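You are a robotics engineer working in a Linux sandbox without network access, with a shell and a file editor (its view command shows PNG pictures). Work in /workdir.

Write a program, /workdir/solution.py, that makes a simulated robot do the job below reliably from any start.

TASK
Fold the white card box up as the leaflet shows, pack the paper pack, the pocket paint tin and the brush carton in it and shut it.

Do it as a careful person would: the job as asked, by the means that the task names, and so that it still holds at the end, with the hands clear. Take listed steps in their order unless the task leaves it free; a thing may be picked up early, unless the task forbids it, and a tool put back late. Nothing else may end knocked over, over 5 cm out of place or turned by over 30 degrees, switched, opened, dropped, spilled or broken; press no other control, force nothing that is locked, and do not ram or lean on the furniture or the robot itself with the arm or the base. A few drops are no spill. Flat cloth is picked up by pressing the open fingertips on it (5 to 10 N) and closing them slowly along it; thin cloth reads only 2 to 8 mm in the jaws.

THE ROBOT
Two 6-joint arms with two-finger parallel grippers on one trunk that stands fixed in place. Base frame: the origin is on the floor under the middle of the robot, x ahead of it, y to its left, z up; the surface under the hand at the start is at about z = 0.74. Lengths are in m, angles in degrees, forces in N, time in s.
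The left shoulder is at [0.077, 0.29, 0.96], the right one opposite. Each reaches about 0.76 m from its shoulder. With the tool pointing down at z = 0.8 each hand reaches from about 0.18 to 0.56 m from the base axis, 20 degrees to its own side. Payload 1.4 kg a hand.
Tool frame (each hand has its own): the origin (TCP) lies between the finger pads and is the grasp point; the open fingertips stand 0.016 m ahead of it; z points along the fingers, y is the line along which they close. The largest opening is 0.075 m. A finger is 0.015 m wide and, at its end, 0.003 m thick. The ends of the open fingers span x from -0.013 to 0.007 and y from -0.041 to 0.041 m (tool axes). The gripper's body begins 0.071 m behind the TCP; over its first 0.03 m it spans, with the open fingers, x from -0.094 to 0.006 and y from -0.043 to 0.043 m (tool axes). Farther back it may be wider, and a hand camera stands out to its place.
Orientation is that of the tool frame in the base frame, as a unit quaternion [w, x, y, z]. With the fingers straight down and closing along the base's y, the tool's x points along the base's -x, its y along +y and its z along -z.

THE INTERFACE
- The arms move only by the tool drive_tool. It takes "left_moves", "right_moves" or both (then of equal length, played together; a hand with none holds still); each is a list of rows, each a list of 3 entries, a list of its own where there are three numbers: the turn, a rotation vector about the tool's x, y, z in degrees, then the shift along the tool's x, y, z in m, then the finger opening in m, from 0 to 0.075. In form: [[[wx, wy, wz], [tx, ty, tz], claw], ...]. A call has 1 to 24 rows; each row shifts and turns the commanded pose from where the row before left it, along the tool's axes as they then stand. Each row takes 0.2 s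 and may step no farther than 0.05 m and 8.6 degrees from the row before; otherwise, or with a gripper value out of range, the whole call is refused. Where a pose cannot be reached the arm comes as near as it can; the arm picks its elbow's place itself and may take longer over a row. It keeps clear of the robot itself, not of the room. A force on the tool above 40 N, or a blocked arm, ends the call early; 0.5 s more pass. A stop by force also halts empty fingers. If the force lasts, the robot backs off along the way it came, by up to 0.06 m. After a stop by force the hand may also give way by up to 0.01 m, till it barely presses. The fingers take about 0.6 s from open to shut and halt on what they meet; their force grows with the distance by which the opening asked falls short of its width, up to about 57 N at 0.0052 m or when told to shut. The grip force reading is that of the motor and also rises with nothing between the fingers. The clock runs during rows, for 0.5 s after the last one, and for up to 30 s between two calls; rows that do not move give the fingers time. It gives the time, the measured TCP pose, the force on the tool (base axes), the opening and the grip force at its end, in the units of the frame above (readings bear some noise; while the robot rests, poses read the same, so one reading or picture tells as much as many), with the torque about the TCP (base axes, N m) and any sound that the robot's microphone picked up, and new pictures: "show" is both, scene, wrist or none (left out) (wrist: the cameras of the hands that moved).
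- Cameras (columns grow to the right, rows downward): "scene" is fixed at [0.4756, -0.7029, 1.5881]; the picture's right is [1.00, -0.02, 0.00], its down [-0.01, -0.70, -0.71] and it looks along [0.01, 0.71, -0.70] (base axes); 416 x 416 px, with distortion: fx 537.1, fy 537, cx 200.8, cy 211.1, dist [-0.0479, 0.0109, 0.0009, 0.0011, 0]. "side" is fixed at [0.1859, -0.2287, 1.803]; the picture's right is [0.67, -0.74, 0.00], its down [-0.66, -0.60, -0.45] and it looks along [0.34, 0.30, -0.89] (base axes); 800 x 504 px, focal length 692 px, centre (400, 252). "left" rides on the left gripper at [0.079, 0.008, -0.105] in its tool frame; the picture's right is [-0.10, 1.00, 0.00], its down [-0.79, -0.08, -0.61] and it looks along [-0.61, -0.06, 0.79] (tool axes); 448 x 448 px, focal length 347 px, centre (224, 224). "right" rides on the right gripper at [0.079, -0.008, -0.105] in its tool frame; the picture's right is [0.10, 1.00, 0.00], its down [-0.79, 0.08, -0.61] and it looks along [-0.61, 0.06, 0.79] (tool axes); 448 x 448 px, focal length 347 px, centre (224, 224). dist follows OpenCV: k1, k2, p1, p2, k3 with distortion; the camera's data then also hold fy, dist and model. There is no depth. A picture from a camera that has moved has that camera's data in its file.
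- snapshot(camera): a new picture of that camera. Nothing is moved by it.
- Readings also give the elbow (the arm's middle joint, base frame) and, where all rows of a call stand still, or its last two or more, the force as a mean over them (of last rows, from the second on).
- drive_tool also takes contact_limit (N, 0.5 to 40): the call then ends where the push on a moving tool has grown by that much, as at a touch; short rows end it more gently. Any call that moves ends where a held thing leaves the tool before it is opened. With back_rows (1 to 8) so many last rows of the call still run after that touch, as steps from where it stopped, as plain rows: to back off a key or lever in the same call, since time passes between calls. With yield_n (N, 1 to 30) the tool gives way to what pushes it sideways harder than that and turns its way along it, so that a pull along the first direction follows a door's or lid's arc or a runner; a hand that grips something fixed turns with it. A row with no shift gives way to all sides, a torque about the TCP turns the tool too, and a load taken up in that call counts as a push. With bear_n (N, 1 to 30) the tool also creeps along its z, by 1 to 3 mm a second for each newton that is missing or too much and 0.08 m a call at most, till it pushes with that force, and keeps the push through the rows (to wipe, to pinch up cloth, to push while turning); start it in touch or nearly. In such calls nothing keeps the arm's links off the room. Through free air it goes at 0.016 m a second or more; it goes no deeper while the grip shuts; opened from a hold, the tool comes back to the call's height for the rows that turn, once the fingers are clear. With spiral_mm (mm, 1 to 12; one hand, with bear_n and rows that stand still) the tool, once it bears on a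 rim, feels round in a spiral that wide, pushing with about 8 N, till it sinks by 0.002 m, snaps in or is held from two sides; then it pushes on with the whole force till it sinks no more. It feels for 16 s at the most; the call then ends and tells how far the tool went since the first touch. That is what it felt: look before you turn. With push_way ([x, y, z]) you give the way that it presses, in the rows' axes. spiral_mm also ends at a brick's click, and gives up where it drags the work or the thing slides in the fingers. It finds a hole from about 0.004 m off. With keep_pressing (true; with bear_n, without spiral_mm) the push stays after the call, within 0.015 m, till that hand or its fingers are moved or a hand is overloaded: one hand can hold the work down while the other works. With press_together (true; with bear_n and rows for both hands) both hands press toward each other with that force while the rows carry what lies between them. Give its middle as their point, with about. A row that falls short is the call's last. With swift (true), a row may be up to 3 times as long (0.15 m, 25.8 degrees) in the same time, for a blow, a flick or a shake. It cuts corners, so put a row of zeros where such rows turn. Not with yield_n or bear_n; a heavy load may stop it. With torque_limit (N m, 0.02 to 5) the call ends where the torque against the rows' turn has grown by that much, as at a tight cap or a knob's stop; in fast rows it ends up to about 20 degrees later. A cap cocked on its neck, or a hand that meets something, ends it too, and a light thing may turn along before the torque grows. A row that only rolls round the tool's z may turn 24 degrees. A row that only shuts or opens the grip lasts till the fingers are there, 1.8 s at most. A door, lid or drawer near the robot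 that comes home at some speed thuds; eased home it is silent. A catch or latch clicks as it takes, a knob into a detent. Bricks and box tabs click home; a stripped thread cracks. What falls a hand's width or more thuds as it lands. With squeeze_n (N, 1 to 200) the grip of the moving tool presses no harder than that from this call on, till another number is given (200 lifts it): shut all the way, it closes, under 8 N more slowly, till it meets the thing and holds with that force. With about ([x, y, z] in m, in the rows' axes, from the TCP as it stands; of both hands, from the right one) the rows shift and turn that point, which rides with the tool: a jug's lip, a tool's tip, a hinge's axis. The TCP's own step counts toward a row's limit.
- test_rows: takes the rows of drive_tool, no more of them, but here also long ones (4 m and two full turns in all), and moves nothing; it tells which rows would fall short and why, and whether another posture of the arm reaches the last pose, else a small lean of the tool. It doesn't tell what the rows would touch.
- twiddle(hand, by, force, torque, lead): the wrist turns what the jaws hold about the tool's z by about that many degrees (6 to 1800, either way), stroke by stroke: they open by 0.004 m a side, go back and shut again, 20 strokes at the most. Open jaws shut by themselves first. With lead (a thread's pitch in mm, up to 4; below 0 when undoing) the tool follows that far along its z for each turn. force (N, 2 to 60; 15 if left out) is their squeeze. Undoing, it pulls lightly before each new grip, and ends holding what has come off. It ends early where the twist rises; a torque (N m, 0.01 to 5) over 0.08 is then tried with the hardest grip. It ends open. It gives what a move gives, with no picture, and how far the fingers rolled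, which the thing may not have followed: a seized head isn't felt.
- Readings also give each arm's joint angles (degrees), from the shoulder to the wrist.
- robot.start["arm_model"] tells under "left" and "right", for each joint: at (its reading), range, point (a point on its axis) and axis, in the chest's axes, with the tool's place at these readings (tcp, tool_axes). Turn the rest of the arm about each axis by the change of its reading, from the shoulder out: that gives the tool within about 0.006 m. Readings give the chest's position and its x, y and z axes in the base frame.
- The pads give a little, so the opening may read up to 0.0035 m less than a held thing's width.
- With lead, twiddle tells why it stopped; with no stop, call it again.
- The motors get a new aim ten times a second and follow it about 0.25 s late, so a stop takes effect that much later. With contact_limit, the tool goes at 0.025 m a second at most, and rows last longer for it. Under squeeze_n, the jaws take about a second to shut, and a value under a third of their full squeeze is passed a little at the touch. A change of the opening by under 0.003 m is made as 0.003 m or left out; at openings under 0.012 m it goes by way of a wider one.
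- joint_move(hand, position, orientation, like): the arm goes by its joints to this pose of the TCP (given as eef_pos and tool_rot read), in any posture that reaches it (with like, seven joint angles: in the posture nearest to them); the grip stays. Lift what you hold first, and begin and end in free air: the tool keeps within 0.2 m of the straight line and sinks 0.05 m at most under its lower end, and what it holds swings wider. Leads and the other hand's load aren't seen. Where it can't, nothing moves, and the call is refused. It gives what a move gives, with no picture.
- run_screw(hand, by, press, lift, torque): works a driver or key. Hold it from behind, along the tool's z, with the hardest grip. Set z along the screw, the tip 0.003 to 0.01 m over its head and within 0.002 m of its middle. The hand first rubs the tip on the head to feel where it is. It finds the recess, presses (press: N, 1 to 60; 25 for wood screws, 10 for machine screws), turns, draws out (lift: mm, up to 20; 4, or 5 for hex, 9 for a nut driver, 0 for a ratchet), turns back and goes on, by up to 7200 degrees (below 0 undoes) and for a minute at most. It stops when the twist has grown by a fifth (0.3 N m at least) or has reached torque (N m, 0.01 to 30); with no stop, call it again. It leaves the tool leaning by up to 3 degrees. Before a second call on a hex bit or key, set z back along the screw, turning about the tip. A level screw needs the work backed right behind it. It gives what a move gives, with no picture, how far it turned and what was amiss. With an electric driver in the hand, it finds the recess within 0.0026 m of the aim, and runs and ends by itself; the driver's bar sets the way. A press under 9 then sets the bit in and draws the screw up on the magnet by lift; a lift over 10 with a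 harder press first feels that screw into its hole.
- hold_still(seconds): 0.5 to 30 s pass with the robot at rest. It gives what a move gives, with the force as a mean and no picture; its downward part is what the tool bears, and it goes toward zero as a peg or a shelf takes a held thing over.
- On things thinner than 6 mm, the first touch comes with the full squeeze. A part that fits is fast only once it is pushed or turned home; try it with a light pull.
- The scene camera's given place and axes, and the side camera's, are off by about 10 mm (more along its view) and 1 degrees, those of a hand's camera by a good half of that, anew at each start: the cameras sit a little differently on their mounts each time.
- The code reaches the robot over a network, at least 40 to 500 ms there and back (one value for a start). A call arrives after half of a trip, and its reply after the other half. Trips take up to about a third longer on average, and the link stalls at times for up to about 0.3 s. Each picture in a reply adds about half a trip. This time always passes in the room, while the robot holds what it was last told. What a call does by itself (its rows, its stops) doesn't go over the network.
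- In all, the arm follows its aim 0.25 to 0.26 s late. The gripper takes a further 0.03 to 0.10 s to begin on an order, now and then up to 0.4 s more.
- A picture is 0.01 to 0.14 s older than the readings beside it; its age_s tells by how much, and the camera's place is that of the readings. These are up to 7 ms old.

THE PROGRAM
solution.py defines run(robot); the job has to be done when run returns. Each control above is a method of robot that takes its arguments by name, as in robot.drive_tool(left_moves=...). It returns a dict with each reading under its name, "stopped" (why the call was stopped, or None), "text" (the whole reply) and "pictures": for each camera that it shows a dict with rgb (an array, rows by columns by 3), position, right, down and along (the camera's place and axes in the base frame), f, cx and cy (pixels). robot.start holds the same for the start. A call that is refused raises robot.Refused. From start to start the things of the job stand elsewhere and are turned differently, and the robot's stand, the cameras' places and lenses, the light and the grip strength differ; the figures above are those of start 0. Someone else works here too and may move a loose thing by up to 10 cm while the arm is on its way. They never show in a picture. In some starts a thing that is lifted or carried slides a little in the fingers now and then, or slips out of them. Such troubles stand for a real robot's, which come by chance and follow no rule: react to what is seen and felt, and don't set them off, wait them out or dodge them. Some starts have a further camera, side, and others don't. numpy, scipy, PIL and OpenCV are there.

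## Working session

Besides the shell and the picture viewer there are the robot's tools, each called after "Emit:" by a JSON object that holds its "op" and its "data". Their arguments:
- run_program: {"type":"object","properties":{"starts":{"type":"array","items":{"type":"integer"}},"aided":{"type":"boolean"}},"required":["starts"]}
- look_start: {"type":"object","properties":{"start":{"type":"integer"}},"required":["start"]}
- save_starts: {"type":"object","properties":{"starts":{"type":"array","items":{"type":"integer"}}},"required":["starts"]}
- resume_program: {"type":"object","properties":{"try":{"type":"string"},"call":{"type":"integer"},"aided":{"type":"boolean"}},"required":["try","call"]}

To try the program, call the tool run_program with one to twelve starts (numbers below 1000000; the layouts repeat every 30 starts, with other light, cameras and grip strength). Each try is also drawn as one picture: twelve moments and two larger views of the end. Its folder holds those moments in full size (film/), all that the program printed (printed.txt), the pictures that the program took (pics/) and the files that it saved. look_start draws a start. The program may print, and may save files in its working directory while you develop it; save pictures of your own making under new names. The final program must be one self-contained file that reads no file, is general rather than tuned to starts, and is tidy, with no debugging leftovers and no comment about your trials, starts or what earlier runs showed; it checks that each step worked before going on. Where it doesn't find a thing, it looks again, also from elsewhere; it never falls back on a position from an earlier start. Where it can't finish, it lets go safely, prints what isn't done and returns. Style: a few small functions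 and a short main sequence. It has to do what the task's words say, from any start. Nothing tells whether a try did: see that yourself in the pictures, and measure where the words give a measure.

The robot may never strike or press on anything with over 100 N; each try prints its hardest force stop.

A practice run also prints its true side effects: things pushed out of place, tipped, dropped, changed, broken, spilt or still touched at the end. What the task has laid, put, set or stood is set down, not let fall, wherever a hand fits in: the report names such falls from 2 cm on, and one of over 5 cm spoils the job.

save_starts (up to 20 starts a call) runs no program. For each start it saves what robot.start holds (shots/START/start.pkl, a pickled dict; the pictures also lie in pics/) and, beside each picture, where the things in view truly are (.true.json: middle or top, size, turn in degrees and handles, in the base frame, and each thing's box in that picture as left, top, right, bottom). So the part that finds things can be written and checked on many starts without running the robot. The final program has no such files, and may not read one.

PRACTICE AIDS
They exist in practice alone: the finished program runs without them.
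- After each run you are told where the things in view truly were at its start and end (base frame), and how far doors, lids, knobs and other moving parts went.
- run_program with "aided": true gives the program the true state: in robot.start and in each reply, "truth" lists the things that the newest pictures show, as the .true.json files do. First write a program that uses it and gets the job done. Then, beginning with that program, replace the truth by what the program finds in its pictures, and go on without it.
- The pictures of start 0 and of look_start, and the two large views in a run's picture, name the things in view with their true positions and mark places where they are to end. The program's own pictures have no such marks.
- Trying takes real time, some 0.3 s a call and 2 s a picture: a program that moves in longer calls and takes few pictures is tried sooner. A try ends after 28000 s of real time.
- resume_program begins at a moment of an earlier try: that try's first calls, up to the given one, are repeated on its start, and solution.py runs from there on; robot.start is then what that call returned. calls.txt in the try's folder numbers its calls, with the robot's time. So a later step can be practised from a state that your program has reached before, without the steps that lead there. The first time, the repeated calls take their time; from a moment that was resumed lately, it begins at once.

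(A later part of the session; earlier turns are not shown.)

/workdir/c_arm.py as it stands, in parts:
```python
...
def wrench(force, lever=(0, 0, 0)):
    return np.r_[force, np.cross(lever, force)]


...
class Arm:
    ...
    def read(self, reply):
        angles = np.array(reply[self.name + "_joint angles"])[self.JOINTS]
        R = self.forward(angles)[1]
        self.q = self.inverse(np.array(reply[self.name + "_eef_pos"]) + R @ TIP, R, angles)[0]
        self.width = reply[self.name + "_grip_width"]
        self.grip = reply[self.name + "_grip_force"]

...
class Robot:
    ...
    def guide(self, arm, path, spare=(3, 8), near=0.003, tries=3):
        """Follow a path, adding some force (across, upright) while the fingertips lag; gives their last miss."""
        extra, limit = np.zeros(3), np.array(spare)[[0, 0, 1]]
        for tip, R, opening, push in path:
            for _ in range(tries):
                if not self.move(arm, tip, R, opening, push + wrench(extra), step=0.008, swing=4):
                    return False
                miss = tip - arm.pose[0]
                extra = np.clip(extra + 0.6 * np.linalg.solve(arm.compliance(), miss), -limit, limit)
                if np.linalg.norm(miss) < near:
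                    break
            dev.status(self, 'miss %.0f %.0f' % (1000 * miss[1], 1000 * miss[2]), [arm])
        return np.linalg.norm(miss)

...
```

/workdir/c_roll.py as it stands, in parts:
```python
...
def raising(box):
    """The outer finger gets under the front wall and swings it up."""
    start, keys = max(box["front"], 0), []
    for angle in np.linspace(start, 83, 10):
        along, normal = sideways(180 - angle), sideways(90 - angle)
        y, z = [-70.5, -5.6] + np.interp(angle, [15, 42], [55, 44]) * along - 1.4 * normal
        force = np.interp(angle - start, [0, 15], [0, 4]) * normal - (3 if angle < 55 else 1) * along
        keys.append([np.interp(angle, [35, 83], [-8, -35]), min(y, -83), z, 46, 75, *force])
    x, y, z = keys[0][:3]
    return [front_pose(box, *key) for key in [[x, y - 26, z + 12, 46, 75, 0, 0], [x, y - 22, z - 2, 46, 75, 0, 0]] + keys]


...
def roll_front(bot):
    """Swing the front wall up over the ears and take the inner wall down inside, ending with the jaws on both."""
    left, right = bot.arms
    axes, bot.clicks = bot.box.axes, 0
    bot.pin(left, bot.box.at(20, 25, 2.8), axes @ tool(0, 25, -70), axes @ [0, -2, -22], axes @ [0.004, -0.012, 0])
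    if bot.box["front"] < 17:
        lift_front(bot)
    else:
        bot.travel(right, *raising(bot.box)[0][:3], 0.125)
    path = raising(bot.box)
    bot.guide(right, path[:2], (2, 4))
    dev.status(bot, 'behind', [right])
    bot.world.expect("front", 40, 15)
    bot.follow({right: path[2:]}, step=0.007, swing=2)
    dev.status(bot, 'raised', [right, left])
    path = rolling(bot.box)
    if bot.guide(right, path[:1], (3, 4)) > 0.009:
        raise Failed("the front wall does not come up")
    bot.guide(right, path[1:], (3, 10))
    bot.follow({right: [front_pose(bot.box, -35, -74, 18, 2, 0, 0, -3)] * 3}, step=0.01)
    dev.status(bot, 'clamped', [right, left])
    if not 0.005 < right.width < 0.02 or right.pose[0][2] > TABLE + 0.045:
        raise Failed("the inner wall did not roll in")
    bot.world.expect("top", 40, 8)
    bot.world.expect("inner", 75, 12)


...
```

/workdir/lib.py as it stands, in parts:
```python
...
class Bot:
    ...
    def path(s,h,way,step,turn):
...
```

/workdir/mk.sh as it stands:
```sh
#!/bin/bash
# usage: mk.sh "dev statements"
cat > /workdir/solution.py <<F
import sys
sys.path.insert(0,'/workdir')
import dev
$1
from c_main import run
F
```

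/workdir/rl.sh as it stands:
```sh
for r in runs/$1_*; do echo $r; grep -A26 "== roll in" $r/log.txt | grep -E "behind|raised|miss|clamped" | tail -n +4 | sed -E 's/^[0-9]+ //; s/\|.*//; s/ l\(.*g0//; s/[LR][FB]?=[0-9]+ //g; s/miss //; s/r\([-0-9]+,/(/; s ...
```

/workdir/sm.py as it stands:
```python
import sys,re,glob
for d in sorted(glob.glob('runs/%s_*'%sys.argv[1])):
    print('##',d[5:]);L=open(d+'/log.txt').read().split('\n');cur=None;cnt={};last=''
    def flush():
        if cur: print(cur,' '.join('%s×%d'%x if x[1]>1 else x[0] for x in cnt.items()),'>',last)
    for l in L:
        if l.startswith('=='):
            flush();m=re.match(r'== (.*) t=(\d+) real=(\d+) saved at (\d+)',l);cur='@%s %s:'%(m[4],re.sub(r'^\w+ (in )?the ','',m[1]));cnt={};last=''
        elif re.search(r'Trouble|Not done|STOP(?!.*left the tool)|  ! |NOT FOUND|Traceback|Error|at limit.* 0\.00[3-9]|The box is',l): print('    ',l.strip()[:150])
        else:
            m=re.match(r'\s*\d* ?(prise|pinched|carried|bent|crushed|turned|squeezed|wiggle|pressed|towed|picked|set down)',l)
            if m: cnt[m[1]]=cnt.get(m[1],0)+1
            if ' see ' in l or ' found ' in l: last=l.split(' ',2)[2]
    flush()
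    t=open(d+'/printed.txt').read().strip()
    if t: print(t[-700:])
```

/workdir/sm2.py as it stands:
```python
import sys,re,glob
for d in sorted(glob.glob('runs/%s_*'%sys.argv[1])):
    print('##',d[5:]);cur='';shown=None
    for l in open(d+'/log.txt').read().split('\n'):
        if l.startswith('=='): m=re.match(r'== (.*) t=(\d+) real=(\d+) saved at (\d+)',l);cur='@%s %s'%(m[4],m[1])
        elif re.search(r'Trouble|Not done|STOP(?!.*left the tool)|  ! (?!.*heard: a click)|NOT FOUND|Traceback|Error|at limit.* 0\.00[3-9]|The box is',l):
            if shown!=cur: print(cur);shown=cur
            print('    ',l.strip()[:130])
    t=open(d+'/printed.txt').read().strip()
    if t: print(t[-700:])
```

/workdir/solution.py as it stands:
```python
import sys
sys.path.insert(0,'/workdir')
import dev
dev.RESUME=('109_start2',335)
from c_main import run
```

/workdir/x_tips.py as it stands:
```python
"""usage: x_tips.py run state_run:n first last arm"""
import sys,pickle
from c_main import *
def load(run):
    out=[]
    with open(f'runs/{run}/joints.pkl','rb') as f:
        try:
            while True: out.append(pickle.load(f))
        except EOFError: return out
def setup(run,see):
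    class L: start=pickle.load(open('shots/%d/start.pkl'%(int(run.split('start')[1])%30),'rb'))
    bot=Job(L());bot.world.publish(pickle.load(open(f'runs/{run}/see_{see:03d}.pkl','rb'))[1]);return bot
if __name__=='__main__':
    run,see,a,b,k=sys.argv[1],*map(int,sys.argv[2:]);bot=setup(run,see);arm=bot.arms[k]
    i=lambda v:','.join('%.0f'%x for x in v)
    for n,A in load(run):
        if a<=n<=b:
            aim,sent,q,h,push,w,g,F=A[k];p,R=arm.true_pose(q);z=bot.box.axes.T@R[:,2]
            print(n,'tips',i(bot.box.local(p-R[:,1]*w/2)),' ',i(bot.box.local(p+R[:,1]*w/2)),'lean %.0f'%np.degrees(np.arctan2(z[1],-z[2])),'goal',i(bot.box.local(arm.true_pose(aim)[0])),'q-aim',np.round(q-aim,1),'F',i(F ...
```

```bash
cd /workdir && grep -E "behind|raised|miss" runs/110_start2/log.txt | cut -c1-130; python3 x_tips.py 110_start2 343 349 356 1
```

```text
350 miss 1 1 r(-10,-121,50)F(0,-1,2)g75  | 10 -11 -1 t0
351 miss -0 -1 r(-7,-116,38)F(3,5,-4)g75  | 10 -11 -1 t0
351 behind r(-7,-116,38)F(3,5,-4)g75  | 10 -11 -1 t0
352 raised r(-19,-68,56)F(-2,5,-1)g75 l(16,24,1)F(-0,-2,-22)g0 front=53 | 9 -11 -1 t0
355 miss 9 12 r(-31,-70,49)F(-5,-1,7)g60  | 9 -10 -2 t0
385 miss 2 3 r(-12,-115,54)F(1,2,-1)g75 L=81 | 9 -10 -1 t0
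388 miss -2 -3 r(-5,-107,46)F(2,3,-3)g75  | 9 -10 -1 t0
388 behind r(-5,-107,46)F(2,3,-3)g75  | 9 -10 -1 t0
389 raised r(-22,-65,60)F(-2,5,-0)g75 l(16,25,1)F(-1,-2,-22)g0 front=62 | 9 -10 -1 t0
392 miss 7 7 r(-30,-68,54)F(-5,0,5)g60  | 8 -9 -2 t0
422 miss 2 3 r(-12,-111,56)F(2,4,-3)g75 L=81 | 9 -10 -1 t0
425 miss -1 -3 r(-5,-103,48)F(2,4,-4)g75  | 9 -10 -1 t0
425 behind r(-5,-103,48)F(2,4,-4)g75  | 9 -10 -1 t0
426 raised r(-24,-63,61)F(-1,5,-2)g75 l(16,25,1)F(-1,-2,-22)g0 front=65 | 9 -10 -1 t0
429 miss 6 5 r(-25,-67,57)F(-6,-1,7)g60 inner=69 | 9 -10 -2 t0
349 tips -11,-147,22   -10,-95,76 lean 46 goal -8,-120,51 q-aim [ 0.1 -0.1  0.3  0.2 -0.   0.2] F -0,1,2 gf 0.1
350 tips -10,-147,23   -10,-95,77 lean 46 goal -8,-120,51 q-aim [ 0.1 -0.1  0.3  0.1 -0.   0.2] F -1,1,1 gf 0.0
351 tips -7,-142,11   -7,-90,65 lean 46 goal -8,-116,37 q-aim [ 0.  -0.  -0.1 -0.1  0.4  0.1] F -1,-2,0 gf 0.0
352 tips -19,-94,30   -19,-41,83 lean 44 goal -35,-57,65 q-aim [-1.1  1.1  0.3 -1.6  2.6 -1.5] F 6,-2,-3 gf 0.6
353 tips -27,-93,28   -26,-50,70 lean 44 goal -35,-61,62 q-aim [-0.5  1.1  0.3 -0.4  2.5 -1.1] F 2,-0,-0 gf 1.2
354 tips -28,-92,29   -28,-49,71 lean 44 goal -35,-61,62 q-aim [-0.5  1.   0.3 -0.3  2.  -1.1] F 3,-2,-1 gf 2.1
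355 tips -31,-92,28   -31,-48,70 lean 44 goal -35,-61,62 q-aim [-0.5  1.1  0.5 -0.5  1.2 -1. ] F 4,-1,-2 gf 1.5
356 tips -40,-88,29   -40,-45,71 lean 45 goal -35,-61,62 q-aim [-0.4  1.   0.7 -0.4 -1.4 -1. ] F 2,-0,-2 gf 0.9
```

```bash
cd /workdir && python3 - <<'E'
s=open('c_roll.py').read()
s=s.replace("np.interp(angle, [15, 42], [55, 44]) * along","np.interp(angle, [15, 42, 83], [56, 49, 44]) * along")
s=s.replace("[0, 15], [0, 4]) * normal - (3 if angle < 55 else 1) * along","[0, 15, 40], [0, 4, 5.5]) * normal - 2 * along * (angle < 50)")
s=s.replace("min(y, -83)","min(y, -81)")
s=s.replace('''    if bot.guide(right, path[:1], (3, 4)) > 0.009:
''','''    if bot.guide(right, path[:1], (5, 6), 0.005, 5) > 0.009:
''')
open('c_roll.py','w').write(s)
s=open('c_arm.py').read()
s=s.replace('''push + wrench(extra), step=0.008, swing=4):
                    return False''','''push + wrench(extra), step=0.008, swing=4):
                    return np.inf''')
open('c_arm.py','w').write(s)
E
./mk.sh "dev.RESUME=('109_start2',335);dev.ONCE=True"
```

```text
(no output)
```

Emit:
{"op": "resume_program", "data": {"try": "109_start2", "call": 335, "aided": true}}

```text
start 2: the program ran to its end; ended at 1323 s after 340 calls; force stops 0; side effects: none; picture: runs/111_start2/film.png
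truly, at the start (base frame, m): white card box middle [0.55, 0.294, 0.741], turned 35.0 degrees; paper pack middle [0.544, -0.012, 0.748], turned -94.0 degrees; white card box inside top [0.549, 0.296, 0.743], turned 35.0 degrees; pocket paint tin middle [0.433, 0.028, 0.749], turned 117.0 degrees; brush carton middle [0.703, -0.062, 0.748], turned 9.0 degrees; white card box left back ear middle [0.4, 0.314, 0.741], turned to 0.0 degrees (shut 90.0, open 0.0); white card box left side middle [0.458, 0.231, 0.741], turned to 0.0 degrees (shut 90.0, open 0.0); white card box left lid wing middle [0.352, 0.402, 0.741], turned to 0.0 degrees (shut 90.0, open 0.0); white card box back wall middle [0.492, 0.378, 0.741], turned to -0.0 degrees (shut 90.0, open 0.0); white card box left front ear middle [0.516, 0.147, 0.741], turned to -0.0 degrees (shut 90.0, open 0.0); white card box lid middle [0.437, 0.457, 0.741], turned to -0.0 degrees (shut 90.0, open 0.0); white card box lid flap middle [0.384, 0.533, 0.741], turned to 0.0 degrees (shut 90.0, open 0.0); white card box front wall middle [0.608, 0.211, 0.741], turned to -0.0 degrees (shut 90.0, open 0.0); white card box wall top middle [0.624, 0.187, 0.741], turned to -0.0 degrees (shut 90.0, open 0.0); white card box right back ear middle [0.584, 0.441, 0.741], turned to 0.0 degrees (shut 90.0, open 0.0); white card box right lid wing middle [0.518, 0.518, 0.741], turned to 0.0 degrees (shut 90.0, open 0.0)
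truly, at the end (base frame, m): white card box middle [0.412, 0.139, 0.741], turned -3.0 degrees; paper pack middle [0.386, 0.176, 0.751], turned 177.0 degrees; pocket paint tin middle [0.39, 0.115, 0.752], turned -2.0 degrees; brush carton middle [0.462, 0.14, 0.751], turned -93.0 degrees; white card box left back ear middle [0.356, 0.214, 0.767], turned to 90.2 degrees (shut 90.0, open 0.0); white card box back wall middle [0.415, 0.216, 0.767], turned to 88.1 degrees (shut 90.0, open 0.0); white card box left lid wing middle [0.329, 0.146, 0.772], turned to 87.9 degrees (shut 90.0, open 0.0); white card box left side middle [0.325, 0.143, 0.767], turned to 89.5 degrees (shut 90.0, open 0.0); white card box lid middle [0.412, 0.145, 0.791], turned to 92.4 degrees (shut 90.0, open 0.0); white card box right back ear middle [0.473, 0.207, 0.767], turned to 94.3 degrees (shut 90.0, open 0.0)
truly, parts that move: white card box left back ear turns from 90 (shut) to 0 (open) degrees: 0 at the start, 0 to 90.2 on the way, 90.2 at the end; white card box left side turns from 90 (shut) to 0 (open) degrees: 0 at the start, 0 to 89.5 on the way, 89.5 at the end; white card box left lid wing turns from 90 (shut) to 0 (open) degrees: 0 at the start, 0 to 150.2 on the way, 87.9 at the end; white card box back wall turns from 90 (shut) to 0 (open) degrees: -0 at the start, -1.7 to 90.5 on the way, 88.1 at the end; white card box left front ear turns from 90 (shut) to 0 (open) degrees: -0 at the start, -0 to 104.4 on the way, 89.6 at the end; white card box lid turns from 90 (shut) to 0 (open) degrees: -0 at the start, -0.8 to 92.5 on the way, 92.4 at the end; white card box lid flap turns from 90 (shut) to 0 (open) degrees: 0 at the start, 0 to 118.6 on the way, 87.5 at the end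; white card box front wall turns from 90 (shut) to 0 (open) degrees: -0 at the start, -0 to 92.4 on the way, 89.5 at the end
```

```bash
cd /workdir && bash rl.sh 111; python3 sm.py 111 | cut -c1-140
```

```text
runs/111_start2
raised (-49,77)F(6,-2)g75 front=92 ;-1 -3 (-60,65)F(-4,5)g60 front=84 ;-2 0 (-63,54)F(2,-6)g43 front=87 inner=74 ;1 -2 (-66,50)F(-0,-10)g44 inner=83 ;-1 -4 (-65,45)F(-2,-14)g41 front=92 top=8 inner=91 ;-2 6 (-66,26)F(-4,-10)g35 top=20 inner=115 ;-2 1 (-67,23)F(-3,-8)g27 top=33 ;-3 -1 (-70,20)F(-1,-6)g17 top=44 inner=122 ;clamped (-72,19)F(-0,-4)g9 top=55 ;
## 111_start2
     ! 380 heard: click, click
@335 front wall: pinched pressed wiggle×2 > at 411 197 -1  | 9 -11 -1 t0
@391 wings and flap: prise×6 pinched×3 bent×3 crushed×3 > at 398 193 -4  | 10 -11 -2 t0
@527 paper pack: picked×2 set down×2 > pack found 375 232 177 score 1.75 | 10 -12 -3 z11 t0
@553 paint tin: picked×2 set down×2 > tin found 376 170 177 score 1.45 | 9 -10 -2 z12 t0
@581 brush carton: towed×3 picked×2 set down×2 > carton found 449 193 84 score 1.42 | 9 -13 0 z11 t0
     The box is folded, packed and shut.
@635 box: carried pinched pressed > back 87/88 lid 92/92 at 402 151 -1  | 10 -12 -2 t0
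```

```bash
cd /workdir && python3 - <<'E'
s=open('c_roll.py').read()
s=s.replace('''        force = np.interp(angle - start, [0, 15, 40], [0, 4, 5.5]) * normal - 2 * along * (angle < 50)
''','''        force = min((angle - start) / 3.8, np.interp(angle, [35, 60, 70, 83], [4, 5.5, 5.5, 4.3])) * normal - 2 * along * (angle < 50)
''')
open('c_roll.py','w').write(s)
E
./mk.sh "dev.NOSIDE=dev.START%2"
```

```text
(no output)
```

Emit:
{"op": "run_program", "data": {"starts": [49,36,51,53,54,45,46,42], "aided": true}}

```text
start 49: the program ran to its end; ended at 1269 s after 646 calls; force stops 0; side effects: none; picture: runs/112_start49/film.png
truly, at the start (base frame, m): white card box middle [0.344, 0.161, 0.741], turned 6.0 degrees; paper pack middle [0.638, -0.14, 0.748], turned -94.0 degrees; white card box inside top [0.344, 0.163, 0.743], turned 6.0 degrees; pocket paint tin middle [0.47, -0.087, 0.749], turned -112.0 degrees; brush carton middle [0.314, -0.107, 0.748], turned 122.0 degrees; white card box right side middle [0.455, 0.173, 0.741], turned to -0.0 degrees (shut 90.0, open 0.0); white card box back wall middle [0.334, 0.263, 0.741], turned to -0.0 degrees (shut 90.0, open 0.0); white card box front wall middle [0.355, 0.06, 0.741], turned to -0.0 degrees (shut 90.0, open 0.0); white card box left side middle [0.233, 0.15, 0.741], turned to -0.0 degrees (shut 90.0, open 0.0); white card box right back ear middle [0.445, 0.274, 0.741], turned to 0.0 degrees (shut 90.0, open 0.0); white card box wall top middle [0.358, 0.032, 0.741], turned to -0.0 degrees (shut 90.0, open 0.0); white card box right front ear middle [0.466, 0.071, 0.741], turned to -0.0 degrees (shut 90.0, open 0.0); white card box left back ear middle [0.223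, 0.25, 0.741], turned to 0.0 degrees (shut 90.0, open 0.0); white card box inner wall middle [0.361, 0.004, 0.741], turned to -0.0 degrees (shut 90.0, open 0.0); white card box left front ear middle [0.244, 0.048, 0.741], turned to -0.0 degrees (shut 90.0, open 0.0); white card box lid middle [0.324, 0.359, 0.741], turned to -0.0 degrees (shut 90.0, open 0.0)
truly, at the end (base frame, m): white card box middle [0.414, 0.152, 0.741], turned 0.0 degrees; paper pack middle [0.392, 0.188, 0.751], turned -180.0 degrees; white card box inside top [0.414, 0.153, 0.743], turned 0.0 degrees; pocket paint tin middle [0.387, 0.129, 0.752], turned 180.0 degrees; brush carton middle [0.463, 0.154, 0.751], turned -91.0 degrees; brass thumb nut middle [0.319, 0.7, 0.746], turned -90.0 degrees; white card box left back ear middle [0.355, 0.225, 0.767], turned to 90.0 degrees (shut 90.0, open 0.0); white card box back wall middle [0.414, 0.229, 0.767], turned to 87.6 degrees (shut 90.0, open 0.0); white page block middle [0.484, 0.666, 0.801], turned 0.0 degrees; brass thumb nut middle [0.319, 0.76, 0.746], turned -90.0 degrees; white card box left lid wing middle [0.331, 0.156, 0.77], turned to 87.9 degrees (shut 90.0, open 0.0); white card box left side middle [0.327, 0.152, 0.767], turned to 89.7 degrees (shut 90.0, open 0.0); blue divider middle [0.49, 0.711, 0.801], turned 0.0 degrees; white card box right back ear middle [0.472, 0.225, 0.767], turned to 90.0 degrees (shut 90.0, open 0.0); white card box lid middle [0.414, 0.159, 0.789], turned to 94.1 degrees (shut 90.0, open 0.0); slotted block middle [0.484, 0.71, 0.753], turned -90.0 degrees
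truly, parts that move: white card box right side turns from 90 (shut) to 0 (open) degrees: -0 at the start, -0 to 140.5 on the way, 89.7 at the end; white card box back wall turns from 90 (shut) to 0 (open) degrees: -0 at the start, -1.3 to 90.5 on the way, 87.6 at the end; white card box front wall turns from 90 (shut) to 0 (open) degrees: -0 at the start, -0.9 to 91.4 on the way, 89.5 at the end; white card box left side turns from 90 (shut) to 0 (open) degrees: -0 at the start, -0 to 136 on the way, 89.7 at the end; white card box right back ear turns from 90 (shut) to 0 (open) degrees: 0 at the start, -12.3 to 163.7 on the way, 90 at the end; white card box wall top turns from 90 (shut) to 0 (open) degrees: -0 at the start, -0.1 to 87.6 on the way, 82.2 at the end; white card box right front ear turns from 90 (shut) to 0 (open) degrees: -0 at the start, -12.3 to 155.7 on the way, 89.6 at the end; white card box left back ear turns from 90 (shut) to 0 (open) degrees: 0 at the start, -3 to 159.7 on the way, 90 at the end

start 36: the program ran to its end; ended at 1299 s after 644 calls; force stops 0; side effects: kit box inner is still touched; kit box flap is still touched; picture: runs/112_start36/film.png
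truly, at the start (base frame, m): white card box middle [0.404, 0.084, 0.741], turned 2.0 degrees; paper pack middle [0.381, -0.217, 0.748], turned 167.0 degrees; white card box inside top [0.404, 0.086, 0.743], turned 2.0 degrees; pocket paint tin middle [0.246, -0.172, 0.749], turned -12.0 degrees; brush carton middle [0.505, -0.221, 0.748], turned 44.0 degrees; white card box left front ear middle [0.297, -0.023, 0.741], turned to -0.0 degrees (shut 90.0, open 0.0); white card box inner wall middle [0.41, -0.074, 0.741], turned to -0.0 degrees (shut 90.0, open 0.0); white card box left side middle [0.292, 0.079, 0.741], turned to 0.0 degrees (shut 90.0, open 0.0); white card box wall top middle [0.409, -0.046, 0.741], turned to -0.0 degrees (shut 90.0, open 0.0); white card box left back ear middle [0.288, 0.18, 0.741], turned to 0.0 degrees (shut 90.0, open 0.0); white card box front wall middle [0.408, -0.018, 0.741], turned to -0.0 degrees (shut 90.0, open 0.0); white card box back wall middle [0.4, 0.186, 0.741], turned to -0.0 degrees (shut 90.0, open 0.0); white card box left lid wing middle [0.294, 0.281, 0.741], turned to 0.0 degrees (shut 90.0, open 0.0); white card box right front ear middle [0.519, -0.014, 0.741], turned to -0.0 degrees (shut 90.0, open 0.0); white card box lid middle [0.395, 0.282, 0.741], turned to 0.0 degrees (shut 90.0, open 0.0); white card box right side middle [0.515, 0.089, 0.741], turned to 0.0 degrees (shut 90.0, open 0.0)
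truly, at the end (base frame, m): white card box middle [0.287, -0.428, 0.897], turned -53.0 degrees; paper pack middle [0.306, -0.434, 0.896], turned 127.0 degrees; white card box inside top [0.289, -0.427, 0.898], turned -53.0 degrees; pocket paint tin middle [0.266, -0.463, 0.901], turned -53.0 degrees; brush carton middle [0.32, -0.481, 0.864], turned -142.0 degrees; white card box left front ear middle [0.212, -0.448, 0.954], turned to 89.6 degrees (shut 90.0, open 0.0); white card box wall top middle [0.249, -0.496, 0.941], turned to 82.9 degrees (shut 90.0, open 0.0); white card box front wall middle [0.237, -0.487, 0.92], turned to 89.4 degrees (shut 90.0, open 0.0); white card box inner wall middle [0.243, -0.483, 0.921], turned to 96.2 degrees (shut 90.0, open 0.0); white card box lid flap middle [0.245, -0.479, 0.918], turned to 84.7 degrees (shut 90.0, open 0.0); white card box left side middle [0.255, -0.383, 0.969], turned to 89.7 degrees (shut 90.0, open 0.0); white card box left lid wing middle [0.262, -0.384, 0.968], turned to 87.9 degrees (shut 90.0, open 0.0); white card box right front ear middle [0.267, -0.522, 0.886], turned to 89.6 degrees (shut 90.0, open 0.0); white card box lid middle [0.311, -0.444, 0.935], turned to 95.0 degrees (shut 90.0, open 0.0); white card box left back ear middle [0.326, -0.356, 0.949], turned to 89.4 degrees (shut 90.0, open 0.0); white card box right lid wing middle [0.342, -0.49, 0.87], turned to 87.9 degrees (shut 90.0, open 0.0)
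truly, parts that move: white card box left front ear turns from 90 (shut) to 0 (open) degrees: -0 at the start, -1.5 to 154.3 on the way, 89.6 at the end; white card box inner wall turns from 90 (shut) to 0 (open) degrees: -0 at the start, -0 to 122.2 on the way, 96.2 at the end; white card box left side turns from 90 (shut) to 0 (open) degrees: 0 at the start, 0 to 135 on the way, 89.7 at the end; white card box wall top turns from 90 (shut) to 0 (open) degrees: -0 at the start, -0.1 to 86.3 on the way, 82.9 at the end; white card box left back ear turns from 90 (shut) to 0 (open) degrees: 0 at the start, -1.5 to 160.3 on the way, 89.4 at the end; white card box front wall turns from 90 (shut) to 0 (open) degrees: -0 at the start, -1.4 to 91.1 on the way, 89.4 at the end; white card box back wall turns from 90 (shut) to 0 (open) degrees: -0 at the start, -1.3 to 90.5 on the way, 87.6 at the end; white card box left lid wing turns from 90 (shut) to 0 (open) degrees: 0 at the start, 0 to 153.2 on the way, 87.9 at the end

start 51: the program ran to its end; ended at 1493 s after 642 calls; force stops 0; side effects: none; picture: runs/112_start51/film.png
truly, at the start (base frame, m): white card box middle [0.487, 0.139, 0.741], turned -24.0 degrees; paper pack middle [0.445, -0.105, 0.748], turned -115.0 degrees; white card box inside top [0.488, 0.14, 0.743], turned -24.0 degrees; pocket paint tin middle [0.484, -0.224, 0.749], turned -152.0 degrees; brush carton middle [0.341, -0.138, 0.748], turned 56.0 degrees; white card box left front ear middle [0.344, 0.09, 0.741], turned to -0.0 degrees (shut 90.0, open 0.0); white card box left side middle [0.385, 0.184, 0.741], turned to 0.0 degrees (shut 90.0, open 0.0); white card box wall top middle [0.434, 0.02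, 0.741], turned to -0.0 degrees (shut 90.0, open 0.0); white card box front wall middle [0.446, 0.046, 0.741], turned to -0.0 degrees (shut 90.0, open 0.0); white card box inner wall middle [0.423, -0.006, 0.741], turned to 0.0 degrees (shut 90.0, open 0.0); white card box left back ear middle [0.426, 0.276, 0.741], turned to 0.0 degrees (shut 90.0, open 0.0); white card box back wall middle [0.528, 0.232, 0.741], turned to -0.0 degrees (shut 90.0, open 0.0); white card box right front ear middle [0.548, 0.0, 0.741], turned to -0.0 degrees (shut 90.0, open 0.0); white card box right side middle [0.589, 0.094, 0.741], turned to 0.0 degrees (shut 90.0, open 0.0); white card box left lid wing middle [0.476, 0.364, 0.741], turned to 0.0 degrees (shut 90.0, open 0.0)
truly, at the end (base frame, m): white card box middle [0.402, 0.141, 0.741], turned 1.0 degrees; paper pack middle [0.383, 0.177, 0.751], turned -179.0 degrees; white card box inside top [0.402, 0.143, 0.743], turned 1.0 degrees; pocket paint tin middle [0.38, 0.116, 0.752], turned -179.0 degrees; brush carton middle [0.45, 0.145, 0.751], turned -90.0 degrees; white card box left back ear middle [0.343, 0.214, 0.767], turned to 89.6 degrees (shut 90.0, open 0.0); white card box back wall middle [0.401, 0.219, 0.767], turned to 88.4 degrees (shut 90.0, open 0.0); white page block middle [0.534, 0.616, 0.801], turned 0.0 degrees; white card box left lid wing middle [0.32, 0.145, 0.769], turned to 88.2 degrees (shut 90.0, open 0.0); white card box left side middle [0.316, 0.141, 0.767], turned to 89.6 degrees (shut 90.0, open 0.0); blue divider middle [0.54, 0.661, 0.801], turned 0.0 degrees; white card box right back ear middle [0.46, 0.215, 0.767], turned to 89.5 degrees (shut 90.0, open 0.0); white card box lid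 middle [0.402, 0.148, 0.788], turned to 94.2 degrees (shut 90.0, open 0.0); brown page block middle [0.534, 0.704, 0.801], turned 0.0 degrees
truly, parts that move: white card box left front ear turns from 90 (shut) to 0 (open) degrees: -0 at the start, -1.5 to 153.9 on the way, 89.6 at the end; white card box left side turns from 90 (shut) to 0 (open) degrees: 0 at the start, 0 to 134.7 on the way, 89.6 at the end; white card box wall top turns from 90 (shut) to 0 (open) degrees: -0 at the start, -0.1 to 88 on the way, 83.2 at the end; white card box front wall turns from 90 (shut) to 0 (open) degrees: -0 at the start, -0.4 to 91.4 on the way, 89.5 at the end; white card box inner wall turns from 90 (shut) to 0 (open) degrees: 0 at the start, 0 to 124.3 on the way, 96 at the end; white card box left back ear turns from 90 (shut) to 0 (open) degrees: 0 at the start, -1 to 160.4 on the way, 89.6 at the end; white card box back wall turns from 90 (shut) to 0 (open) degrees: -0 at the start, -2.2 to 90.5 on the way, 88.4 at the end; white card box right front ear turns from 90 (shut) to 0 (open) degrees: -0 at the start, -7.6 to 151.8 on the way, 89.6 at the end

start 53: the program ran to its end; ended at 1223 s after 598 calls; force stops 0; side effects: none; picture: runs/112_start53/film.png
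truly, at the start (base frame, m): white card box middle [0.468, 0.126, 0.741], turned -13.0 degrees; paper pack middle [0.417, -0.144, 0.748], turned -81.0 degrees; white card box inside top [0.468, 0.127, 0.743], turned -13.0 degrees; pocket paint tin middle [0.304, -0.169, 0.749], turned -117.0 degrees; brush carton middle [0.553, -0.114, 0.748], turned -78.0 degrees; white card box left front ear middle [0.336, 0.051, 0.741], turned to -0.0 degrees (shut 90.0, open 0.0); white card box left side middle [0.359, 0.151, 0.741], turned to 0.0 degrees (shut 90.0, open 0.0); white card box front wall middle [0.445, 0.027, 0.741], turned to -0.0 degrees (shut 90.0, open 0.0); white card box left back ear middle [0.382, 0.249, 0.741], turned to 0.0 degrees (shut 90.0, open 0.0); white card box wall top middle [0.439, -0.001, 0.741], turned to -0.0 degrees (shut 90.0, open 0.0); white card box inner wall middle [0.432, -0.028, 0.741], turned to -0.0 degrees (shut 90.0, open 0.0); white card box back wall middle [0.491, 0.225, 0.741], turned to -0.0 degrees (shut 90.0, open 0.0); white card box left lid wing middle [0.415, 0.345, 0.741], turned to 0.0 degrees (shut 90.0, open 0.0); white card box right front ear middle [0.554, 0.001, 0.741], turned to -0.0 degrees (shut 90.0, open 0.0); white card box right side middle [0.577, 0.1, 0.741], turned to 0.0 degrees (shut 90.0, open 0.0); white card box lid middle [0.513, 0.319, 0.741], turned to 0.0 degrees (shut 90.0, open 0.0)
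truly, at the end (base frame, m): white card box middle [0.401, 0.139, 0.741], turned -2.0 degrees; paper pack middle [0.38, 0.174, 0.751], turned 178.0 degrees; white card box inside top [0.401, 0.141, 0.743], turned -2.0 degrees; pocket paint tin middle [0.378, 0.115, 0.752], turned 180.0 degrees; brush carton middle [0.448, 0.147, 0.755], turned 88.0 degrees; brass thumb nut middle [0.319, 0.65, 0.746], turned -90.0 degrees; brass thumb nut middle [0.319, 0.71, 0.746], turned -90.0 degrees; white card box left back ear middle [0.345, 0.213, 0.767], turned to 90.4 degrees (shut 90.0, open 0.0); white page block middle [0.484, 0.616, 0.801], turned 0.0 degrees; blue divider middle [0.49, 0.661, 0.801], turned 0.0 degrees; white card box back wall middle [0.404, 0.216, 0.767], turned to 89.0 degrees (shut 90.0, open 0.0); white card box left lid wing middle [0.319, 0.145, 0.769], turned to 87.9 degrees (shut 90.0, open 0.0); brown page block middle [0.484, 0.704, 0.801], turned 0.0 degrees; slotted block middle [0.484, 0.66, 0.753], turned -90.0 degrees; white card box left side middle [0.315, 0.141, 0.767], turned to 89.6 degrees (shut 90.0, open 0.0); white card box right back ear middle [0.462, 0.21, 0.767], turned to 89.8 degrees (shut 90.0, open 0.0)
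truly, parts that move: white card box left front ear turns from 90 (shut) to 0 (open) degrees: -0 at the start, -7.4 to 154 on the way, 89.6 at the end; white card box left side turns from 90 (shut) to 0 (open) degrees: 0 at the start, 0 to 138.1 on the way, 89.6 at the end; white card box front wall turns from 90 (shut) to 0 (open) degrees: -0 at the start, -1.2 to 92.1 on the way, 89.4 at the end; white card box left back ear turns from 90 (shut) to 0 (open) degrees: 0 at the start, -7.4 to 160.4 on the way, 90.4 at the end; white card box wall top turns from 90 (shut) to 0 (open) degrees: -0 at the start, -0.1 to 89.7 on the way, 84.9 at the end; white card box inner wall turns from 90 (shut) to 0 (open) degrees: -0 at the start, -0 to 124.1 on the way, 94.3 at the end; white card box back wall turns from 90 (shut) to 0 (open) degrees: -0 at the start, -1.1 to 90.5 on the way, 89 at the end; white card box left lid wing turns from 90 (shut) to 0 (open) degrees: 0 at the start, 0 to 150.2 on the way, 87.9 at the end

start 54: the program ran to its end; ended at 1265 s after 666 calls; force stops 0; side effects: none; picture: runs/112_start54/film.png
truly, at the start (base frame, m): white card box middle [0.546, 0.135, 0.741], turned 18.0 degrees; paper pack middle [0.465, -0.123, 0.748], turned 62.0 degrees; white card box inside top [0.545, 0.137, 0.743], turned 18.0 degrees; pocket paint tin middle [0.41, -0.244, 0.749], turned 6.0 degrees; brush carton middle [0.727, -0.155, 0.748], turned -144.0 degrees; white card box left back ear middle [0.408, 0.197, 0.741], turned to 0.0 degrees (shut 90.0, open 0.0); white card box left side middle [0.439, 0.101, 0.741], turned to 0.0 degrees (shut 90.0, open 0.0); white card box left lid wing middle [0.388, 0.296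, 0.741], turned to 0.0 degrees (shut 90.0, open 0.0); white card box left front ear middle [0.471, 0.003, 0.741], turned to -0.0 degrees (shut 90.0, open 0.0); white card box back wall middle [0.514, 0.232, 0.741], turned to -0.0 degrees (shut 90.0, open 0.0); white card box lid middle [0.485, 0.324, 0.741], turned to 0.0 degrees (shut 90.0, open 0.0); white card box front wall middle [0.577, 0.038, 0.741], turned to -0.0 degrees (shut 90.0, open 0.0); white card box wall top middle [0.586, 0.011, 0.741], turned to -0.0 degrees (shut 90.0, open 0.0); white card box lid flap middle [0.457, 0.411, 0.741], turned to 0.0 degrees (shut 90.0, open 0.0); white card box inner wall middle [0.594, -0.015, 0.741], turned to -0.0 degrees (shut 90.0, open 0.0); white card box right back ear middle [0.621, 0.266, 0.741], turned to 0.0 degrees (shut 90.0, open 0.0)
truly, at the end (base frame, m): white card box middle [0.419, 0.14, 0.741], turned -1.0 degrees; paper pack middle [0.393, 0.177, 0.751], turned -1.0 degrees; white card box inside top [0.419, 0.142, 0.743], turned -1.0 degrees; pocket paint tin middle [0.397, 0.115, 0.752], turned 0.0 degrees; brush carton middle [0.466, 0.136, 0.751], turned 89.0 degrees; brass thumb nut middle [0.419, 0.65, 0.746], turned -90.0 degrees; white card box left back ear middle [0.361, 0.214, 0.767], turned to 89.8 degrees (shut 90.0, open 0.0); white card box back wall middle [0.42, 0.218, 0.767], turned to 87.7 degrees (shut 90.0, open 0.0); brass thumb nut middle [0.419, 0.71, 0.746], turned -90.0 degrees; white card box left lid wing middle [0.337, 0.146, 0.769], turned to 88.7 degrees (shut 90.0, open 0.0); white card box left side middle [0.333, 0.141, 0.767], turned to 89.7 degrees (shut 90.0, open 0.0); white card box right back ear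 middle [0.479, 0.213, 0.767], turned to 89.4 degrees (shut 90.0, open 0.0); white card box lid middle [0.419, 0.147, 0.788], turned to 94.9 degrees (shut 90.0, open 0.0); white page block middle [0.584, 0.616, 0.801], turned 0.0 degrees
truly, parts that move: white card box left back ear turns from 90 (shut) to 0 (open) degrees: 0 at the start, -0.6 to 160 on the way, 89.8 at the end; white card box left side turns from 90 (shut) to 0 (open) degrees: 0 at the start, 0 to 134.5 on the way, 89.7 at the end; white card box left lid wing turns from 90 (shut) to 0 (open) degrees: 0 at the start, 0 to 153.6 on the way, 88.7 at the end; white card box left front ear turns from 90 (shut) to 0 (open) degrees: -0 at the start, -1.5 to 154.2 on the way, 89.6 at the end; white card box back wall turns from 90 (shut) to 0 (open) degrees: -0 at the start, -1.3 to 90.5 on the way, 87.7 at the end; white card box lid turns from 90 (shut) to 0 (open) degrees: 0 at the start, -0.9 to 94.9 on the way, 94.9 at the end; white card box front wall turns from 90 (shut) to 0 (open) degrees: -0 at the start, -1.7 to 92.3 on the way, 89.5 at the end; white card box wall top turns from 90 (shut) to 0 (open) degrees: -0 at the start, -0 to 90 on the way, 83.4 at the end

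start 45: the program ran to its end; ended at 1200 s after 602 calls; force stops 0; side effects: none; picture: runs/112_start45/film.png
truly, at the start (base frame, m): white card box middle [0.421, 0.217, 0.741], turned 12.0 degrees; paper pack middle [0.533, -0.022, 0.748], turned 112.0 degrees; white card box inside top [0.421, 0.218, 0.743], turned 12.0 degrees; pocket paint tin middle [0.349, -0.106, 0.749], turned 116.0 degrees; brush carton middle [0.568, -0.179, 0.748], turned -114.0 degrees; white card box left side middle [0.312, 0.193, 0.741], turned to 0.0 degrees (shut 90.0, open 0.0); white card box left front ear middle [0.334, 0.093, 0.741], turned to -0.0 degrees (shut 90.0, open 0.0); white card box front wall middle [0.443, 0.117, 0.741], turned to -0.0 degrees (shut 90.0, open 0.0); white card box left back ear middle [0.291, 0.292, 0.741], turned to 0.0 degrees (shut 90.0, open 0.0); white card box wall top middle [0.449, 0.089, 0.741], turned to -0.0 degrees (shut 90.0, open 0.0); white card box back wall middle [0.4, 0.316, 0.741], turned to -0.0 degrees (shut 90.0, open 0.0); white card box inner wall middle [0.455, 0.062, 0.741], turned to -0.0 degrees (shut 90.0, open 0.0); white card box right side middle [0.53, 0.24, 0.741], turned to 0.0 degrees (shut 90.0, open 0.0); white card box right front ear middle [0.552, 0.14, 0.741], turned to -0.0 degrees (shut 90.0, open 0.0); white card box left lid wing middle [0.28, 0.392, 0.741], turned to 0.0 degrees (shut 90.0, open 0.0); white card box right back ear middle [0.509, 0.339, 0.741], turned to 0.0 degrees (shut 90.0, open 0.0)
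truly, at the end (base frame, m): white card box middle [0.412, 0.148, 0.741], turned 1.0 degrees; paper pack middle [0.392, 0.183, 0.751], turned 0.0 degrees; white card box inside top [0.412, 0.15, 0.743], turned 1.0 degrees; pocket paint tin middle [0.385, 0.119, 0.752], turned 0.0 degrees; brush carton middle [0.461, 0.15, 0.751], turned 90.0 degrees; white card box left back ear middle [0.352, 0.221, 0.767], turned to 89.4 degrees (shut 90.0, open 0.0); white card box back wall middle [0.411, 0.226, 0.767], turned to 87.5 degrees (shut 90.0, open 0.0); brass thumb nut middle [0.369, 0.75, 0.746], turned -90.0 degrees; white card box left lid wing middle [0.329, 0.152, 0.771], turned to 87.9 degrees (shut 90.0, open 0.0); white card box left side middle [0.325, 0.147, 0.767], turned to 89.5 degrees (shut 90.0, open 0.0); white card box lid middle [0.411, 0.155, 0.79], turned to 93.5 degrees (shut 90.0, open 0.0); white card box right back ear middle [0.47, 0.222, 0.767], turned to 89.4 degrees (shut 90.0, open 0.0); brass thumb nut middle [0.369, 0.81, 0.746], turned -90.0 degrees
truly, parts that move: white card box left side turns from 90 (shut) to 0 (open) degrees: 0 at the start, 0 to 139.3 on the way, 89.5 at the end; white card box left front ear turns from 90 (shut) to 0 (open) degrees: -0 at the start, -9.8 to 154.2 on the way, 89.6 at the end; white card box front wall turns from 90 (shut) to 0 (open) degrees: -0 at the start, -0.3 to 90.7 on the way, 89.5 at the end; white card box left back ear turns from 90 (shut) to 0 (open) degrees: 0 at the start, -9.8 to 160.6 on the way, 89.4 at the end; white card box wall top turns from 90 (shut) to 0 (open) degrees: -0 at the start, -0.2 to 85.2 on the way, 80.1 at the end; white card box back wall turns from 90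 (shut) to 0 (open) degrees: -0 at the start, -1.3 to 90.5 on the way, 87.5 at the end; white card box inner wall turns from 90 (shut) to 0 (open) degrees: -0 at the start, -0 to 123.1 on the way, 99 at the end; white card box right side turns from 90 (shut) to 0 (open) degrees: 0 at the start, 0 to 140.8 on the way, 89.5 at the end

start 46: the program ran to its end; ended at 1464 s after 674 calls; force stops 0; side effects: none; picture: runs/112_start46/film.png
truly, at the start (base frame, m): white card box middle [0.461, 0.295, 0.741], turned -6.0 degrees; paper pack middle [0.568, 0.052, 0.748], turned 112.0 degrees; white card box inside top [0.461, 0.297, 0.743], turned -6.0 degrees; pocket paint tin middle [0.41, -0.063, 0.749], turned 175.0 degrees; brush carton middle [0.525, -0.169, 0.748], turned -87.0 degrees; white card box left front ear middle [0.34, 0.204, 0.741], turned to -0.0 degrees (shut 90.0, open 0.0); white card box left side middle [0.35, 0.306, 0.741], turned to 0.0 degrees (shut 90.0, open 0.0); white card box front wall middle [0.451, 0.194, 0.741], turned to -0.0 degrees (shut 90.0, open 0.0); white card box wall top middle [0.448, 0.165, 0.741], turned to -0.0 degrees (shut 90.0, open 0.0); white card box inner wall middle [0.445, 0.138, 0.741], turned to 0.0 degrees (shut 90.0, open 0.0); white card box left back ear middle [0.36, 0.407, 0.741], turned to 0.0 degrees (shut 90.0, open 0.0); white card box right front ear middle [0.562, 0.182, 0.741], turned to -0.0 degrees (shut 90.0, open 0.0); white card box back wall middle [0.471, 0.396, 0.741], turned to -0.0 degrees (shut 90.0, open 0.0); white card box right side middle [0.572, 0.284, 0.741], turned to 0.0 degrees (shut 90.0, open 0.0); white card box left lid wing middle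 [0.38, 0.505, 0.741], turned to 0.0 degrees (shut 90.0, open 0.0); white card box right back ear middle [0.582, 0.385, 0.741], turned to 0.0 degrees (shut 90.0, open 0.0)
truly, at the end (base frame, m): white card box middle [0.419, 0.143, 0.741], turned -1.0 degrees; paper pack middle [0.398, 0.181, 0.751], turned -1.0 degrees; white card box inside top [0.419, 0.145, 0.743], turned -1.0 degrees; pocket paint tin middle [0.398, 0.12, 0.752], turned 180.0 degrees; brush carton middle [0.469, 0.147, 0.751], turned 88.0 degrees; white card box left back ear middle [0.362, 0.218, 0.767], turned to 89.5 degrees (shut 90.0, open 0.0); brass thumb nut middle [0.319, 0.75, 0.746], turned -90.0 degrees; white card box back wall middle [0.421, 0.221, 0.767], turned to 87.5 degrees (shut 90.0, open 0.0); white page block middle [0.484, 0.716, 0.801], turned 0.0 degrees; white card box left side middle [0.333, 0.145, 0.767], turned to 89.5 degrees (shut 90.0, open 0.0); white card box right back ear middle [0.48, 0.215, 0.767], turned to 89.6 degrees (shut 90.0, open 0.0); white card box lid middle [0.419, 0.15, 0.791], turned to 92.9 degrees (shut 90.0, open 0.0); blue divider middle [0.49, 0.761, 0.801], turned 0.0 degrees
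truly, parts that move: white card box left front ear turns from 90 (shut) to 0 (open) degrees: -0 at the start, -2.9 to 154.2 on the way, 89.6 at the end; white card box left side turns from 90 (shut) to 0 (open) degrees: 0 at the start, 0 to 135.9 on the way, 89.5 at the end; white card box front wall turns from 90 (shut) to 0 (open) degrees: -0 at the start, -1.7 to 91.1 on the way, 89.6 at the end; white card box wall top turns from 90 (shut) to 0 (open) degrees: -0 at the start, -0.1 to 82.5 on the way, 77 at the end; white card box inner wall turns from 90 (shut) to 0 (open) degrees: 0 at the start, 0 to 123.6 on the way, 102 at the end; white card box left back ear turns from 90 (shut) to 0 (open) degrees: 0 at the start, -2.9 to 160.3 on the way, 89.5 at the end; white card box right front ear turns from 90 (shut) to 0 (open) degrees: -0 at the start, -11.5 to 154 on the way, 89.6 at the end; white card box back wall turns from 90 (shut) to 0 (open) degrees: -0 at the start, -1.3 to 90.5 on the way, 87.5 at the end

start 42: the program ran to its end; ended at 1171 s after 613 calls; force stops 0; side effects: none; picture: runs/112_start42/film.png
truly, at the start (base frame, m): white card box middle [0.342, 0.115, 0.741], turned -3.0 degrees; paper pack middle [0.318, -0.156, 0.748], turned 8.0 degrees; white card box inside top [0.342, 0.117, 0.743], turned -3.0 degrees; pocket paint tin middle [0.545, -0.07, 0.749], turned -37.0 degrees; brush carton middle [0.427, -0.21, 0.748], turned 120.0 degrees; white card box left side middle [0.231, 0.121, 0.741], turned to 0.0 degrees (shut 90.0, open 0.0); white card box front wall middle [0.337, 0.013, 0.741], turned to -0.0 degrees (shut 90.0, open 0.0); white card box inner wall middle [0.334, -0.043,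 0.741], turned to -0.0 degrees (shut 90.0, open 0.0); white card box back wall middle [0.347, 0.217, 0.741], turned to -0.0 degrees (shut 90.0, open 0.0); white card box wall top middle [0.336, -0.015, 0.741], turned to -0.0 degrees (shut 90.0, open 0.0); white card box left front ear middle [0.226, 0.018, 0.741], turned to -0.0 degrees (shut 90.0, open 0.0); white card box right side middle [0.454, 0.109, 0.741], turned to 0.0 degrees (shut 90.0, open 0.0); white card box left back ear middle [0.236, 0.222, 0.741], turned to 0.0 degrees (shut 90.0, open 0.0); white card box right front ear middle [0.448, 0.007, 0.741], turned to -0.0 degrees (shut 90.0, open 0.0); white card box right back ear middle [0.458, 0.211, 0.741], turned to 0.0 degrees (shut 90.0, open 0.0); white card box lid middle [0.352, 0.313, 0.741], turned to 0.0 degrees (shut 90.0, open 0.0)
truly, at the end (base frame, m): white card box middle [0.413, 0.153, 0.741], turned 1.0 degrees; paper pack middle [0.411, 0.187, 0.751], turned 1.0 degrees; pocket paint tin middle [0.397, 0.126, 0.752], turned 2.0 degrees; brush carton middle [0.476, 0.158, 0.755], turned 90.0 degrees; brass thumb nut middle [0.269, 0.65, 0.746], turned -90.0 degrees; white page block middle [0.434, 0.616, 0.801], turned 0.0 degrees; brass thumb nut middle [0.269, 0.71, 0.746], turned -90.0 degrees; blue divider middle [0.44, 0.661, 0.801], turned 0.0 degrees; white card box left back ear middle [0.353, 0.225, 0.767], turned to 90.5 degrees (shut 90.0, open 0.0); brown page block middle [0.434, 0.704, 0.801], turned 0.0 degrees; slotted block middle [0.434, 0.66, 0.753], turned -90.0 degrees; white card box back wall middle [0.412, 0.231, 0.767], turned to 87.6 degrees (shut 90.0, open 0.0); white card box left lid wing middle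 [0.331, 0.155, 0.772], turned to 87.9 degrees (shut 90.0, open 0.0); white card box left side middle [0.327, 0.151, 0.767], turned to 89.7 degrees (shut 90.0, open 0.0); white card box right back ear middle [0.47, 0.227, 0.767], turned to 90.5 degrees (shut 90.0, open 0.0); white card box lid middle [0.413, 0.16, 0.791], turned to 92.4 degrees (shut 90.0, open 0.0)
truly, parts that move: white card box left side turns from 90 (shut) to 0 (open) degrees: 0 at the start, 0 to 137.4 on the way, 89.7 at the end; white card box front wall turns from 90 (shut) to 0 (open) degrees: -0 at the start, -1.8 to 90.7 on the way, 89.6 at the end; white card box inner wall turns from 90 (shut) to 0 (open) degrees: -0 at the start, -0 to 124.5 on the way, 101.1 at the end; white card box back wall turns from 90 (shut) to 0 (open) degrees: -0 at the start, -1.3 to 90.5 on the way, 87.6 at the end; white card box wall top turns from 90 (shut) to 0 (open) degrees: -0 at the start, -0.1 to 83 on the way, 77.9 at the end; white card box left front ear turns from 90 (shut) to 0 (open) degrees: -0 at the start, -6 to 153.7 on the way, 89.6 at the end; white card box right side turns from 90 (shut) to 0 (open) degrees: 0 at the start, 0 to 139.8 on the way, 89.7 at the end; white card box left back ear turns from 90 (shut) to 0 (open) degrees: 0 at the start, -5.9 to 160.2 on the way, 90.5 at the end
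```

```bash
cd /workdir && sed -i 's/(?!.\*heard: a click)/(?!.*heard: click)/' sm2.py; python3 sm2.py 112 | cut -c1-140
```

```text
## 112_start36
@574 shut the box
     Trouble: the lid does not stay shut
     Trouble: the flap is not to be seen
     Trouble: the box is not to be seen
     Not done: shut the box
## 112_start42
@573 shut the box
     The box is folded, packed and shut.
## 112_start45
@563 shut the box
     The box is folded, packed and shut.
## 112_start46
@634 shut the box
     The box is folded, packed and shut.
## 112_start49
@607 shut the box
     The box is folded, packed and shut.
## 112_start51
@602 shut the box
     ! 609 right hand out of reach, approached as far as the arm can: row 4 (row 4: the arm would meet the robot's body; short by 0.022
     The box is folded, packed and shut.
## 112_start53
@558 shut the box
     ! 565 right hand out of reach, approached as far as the arm can: row 4 (row 4: the arm would meet the robot's body; short by 0.019
     The box is folded, packed and shut.
## 112_start54
@626 shut the box
     The box is folded, packed and shut.
```

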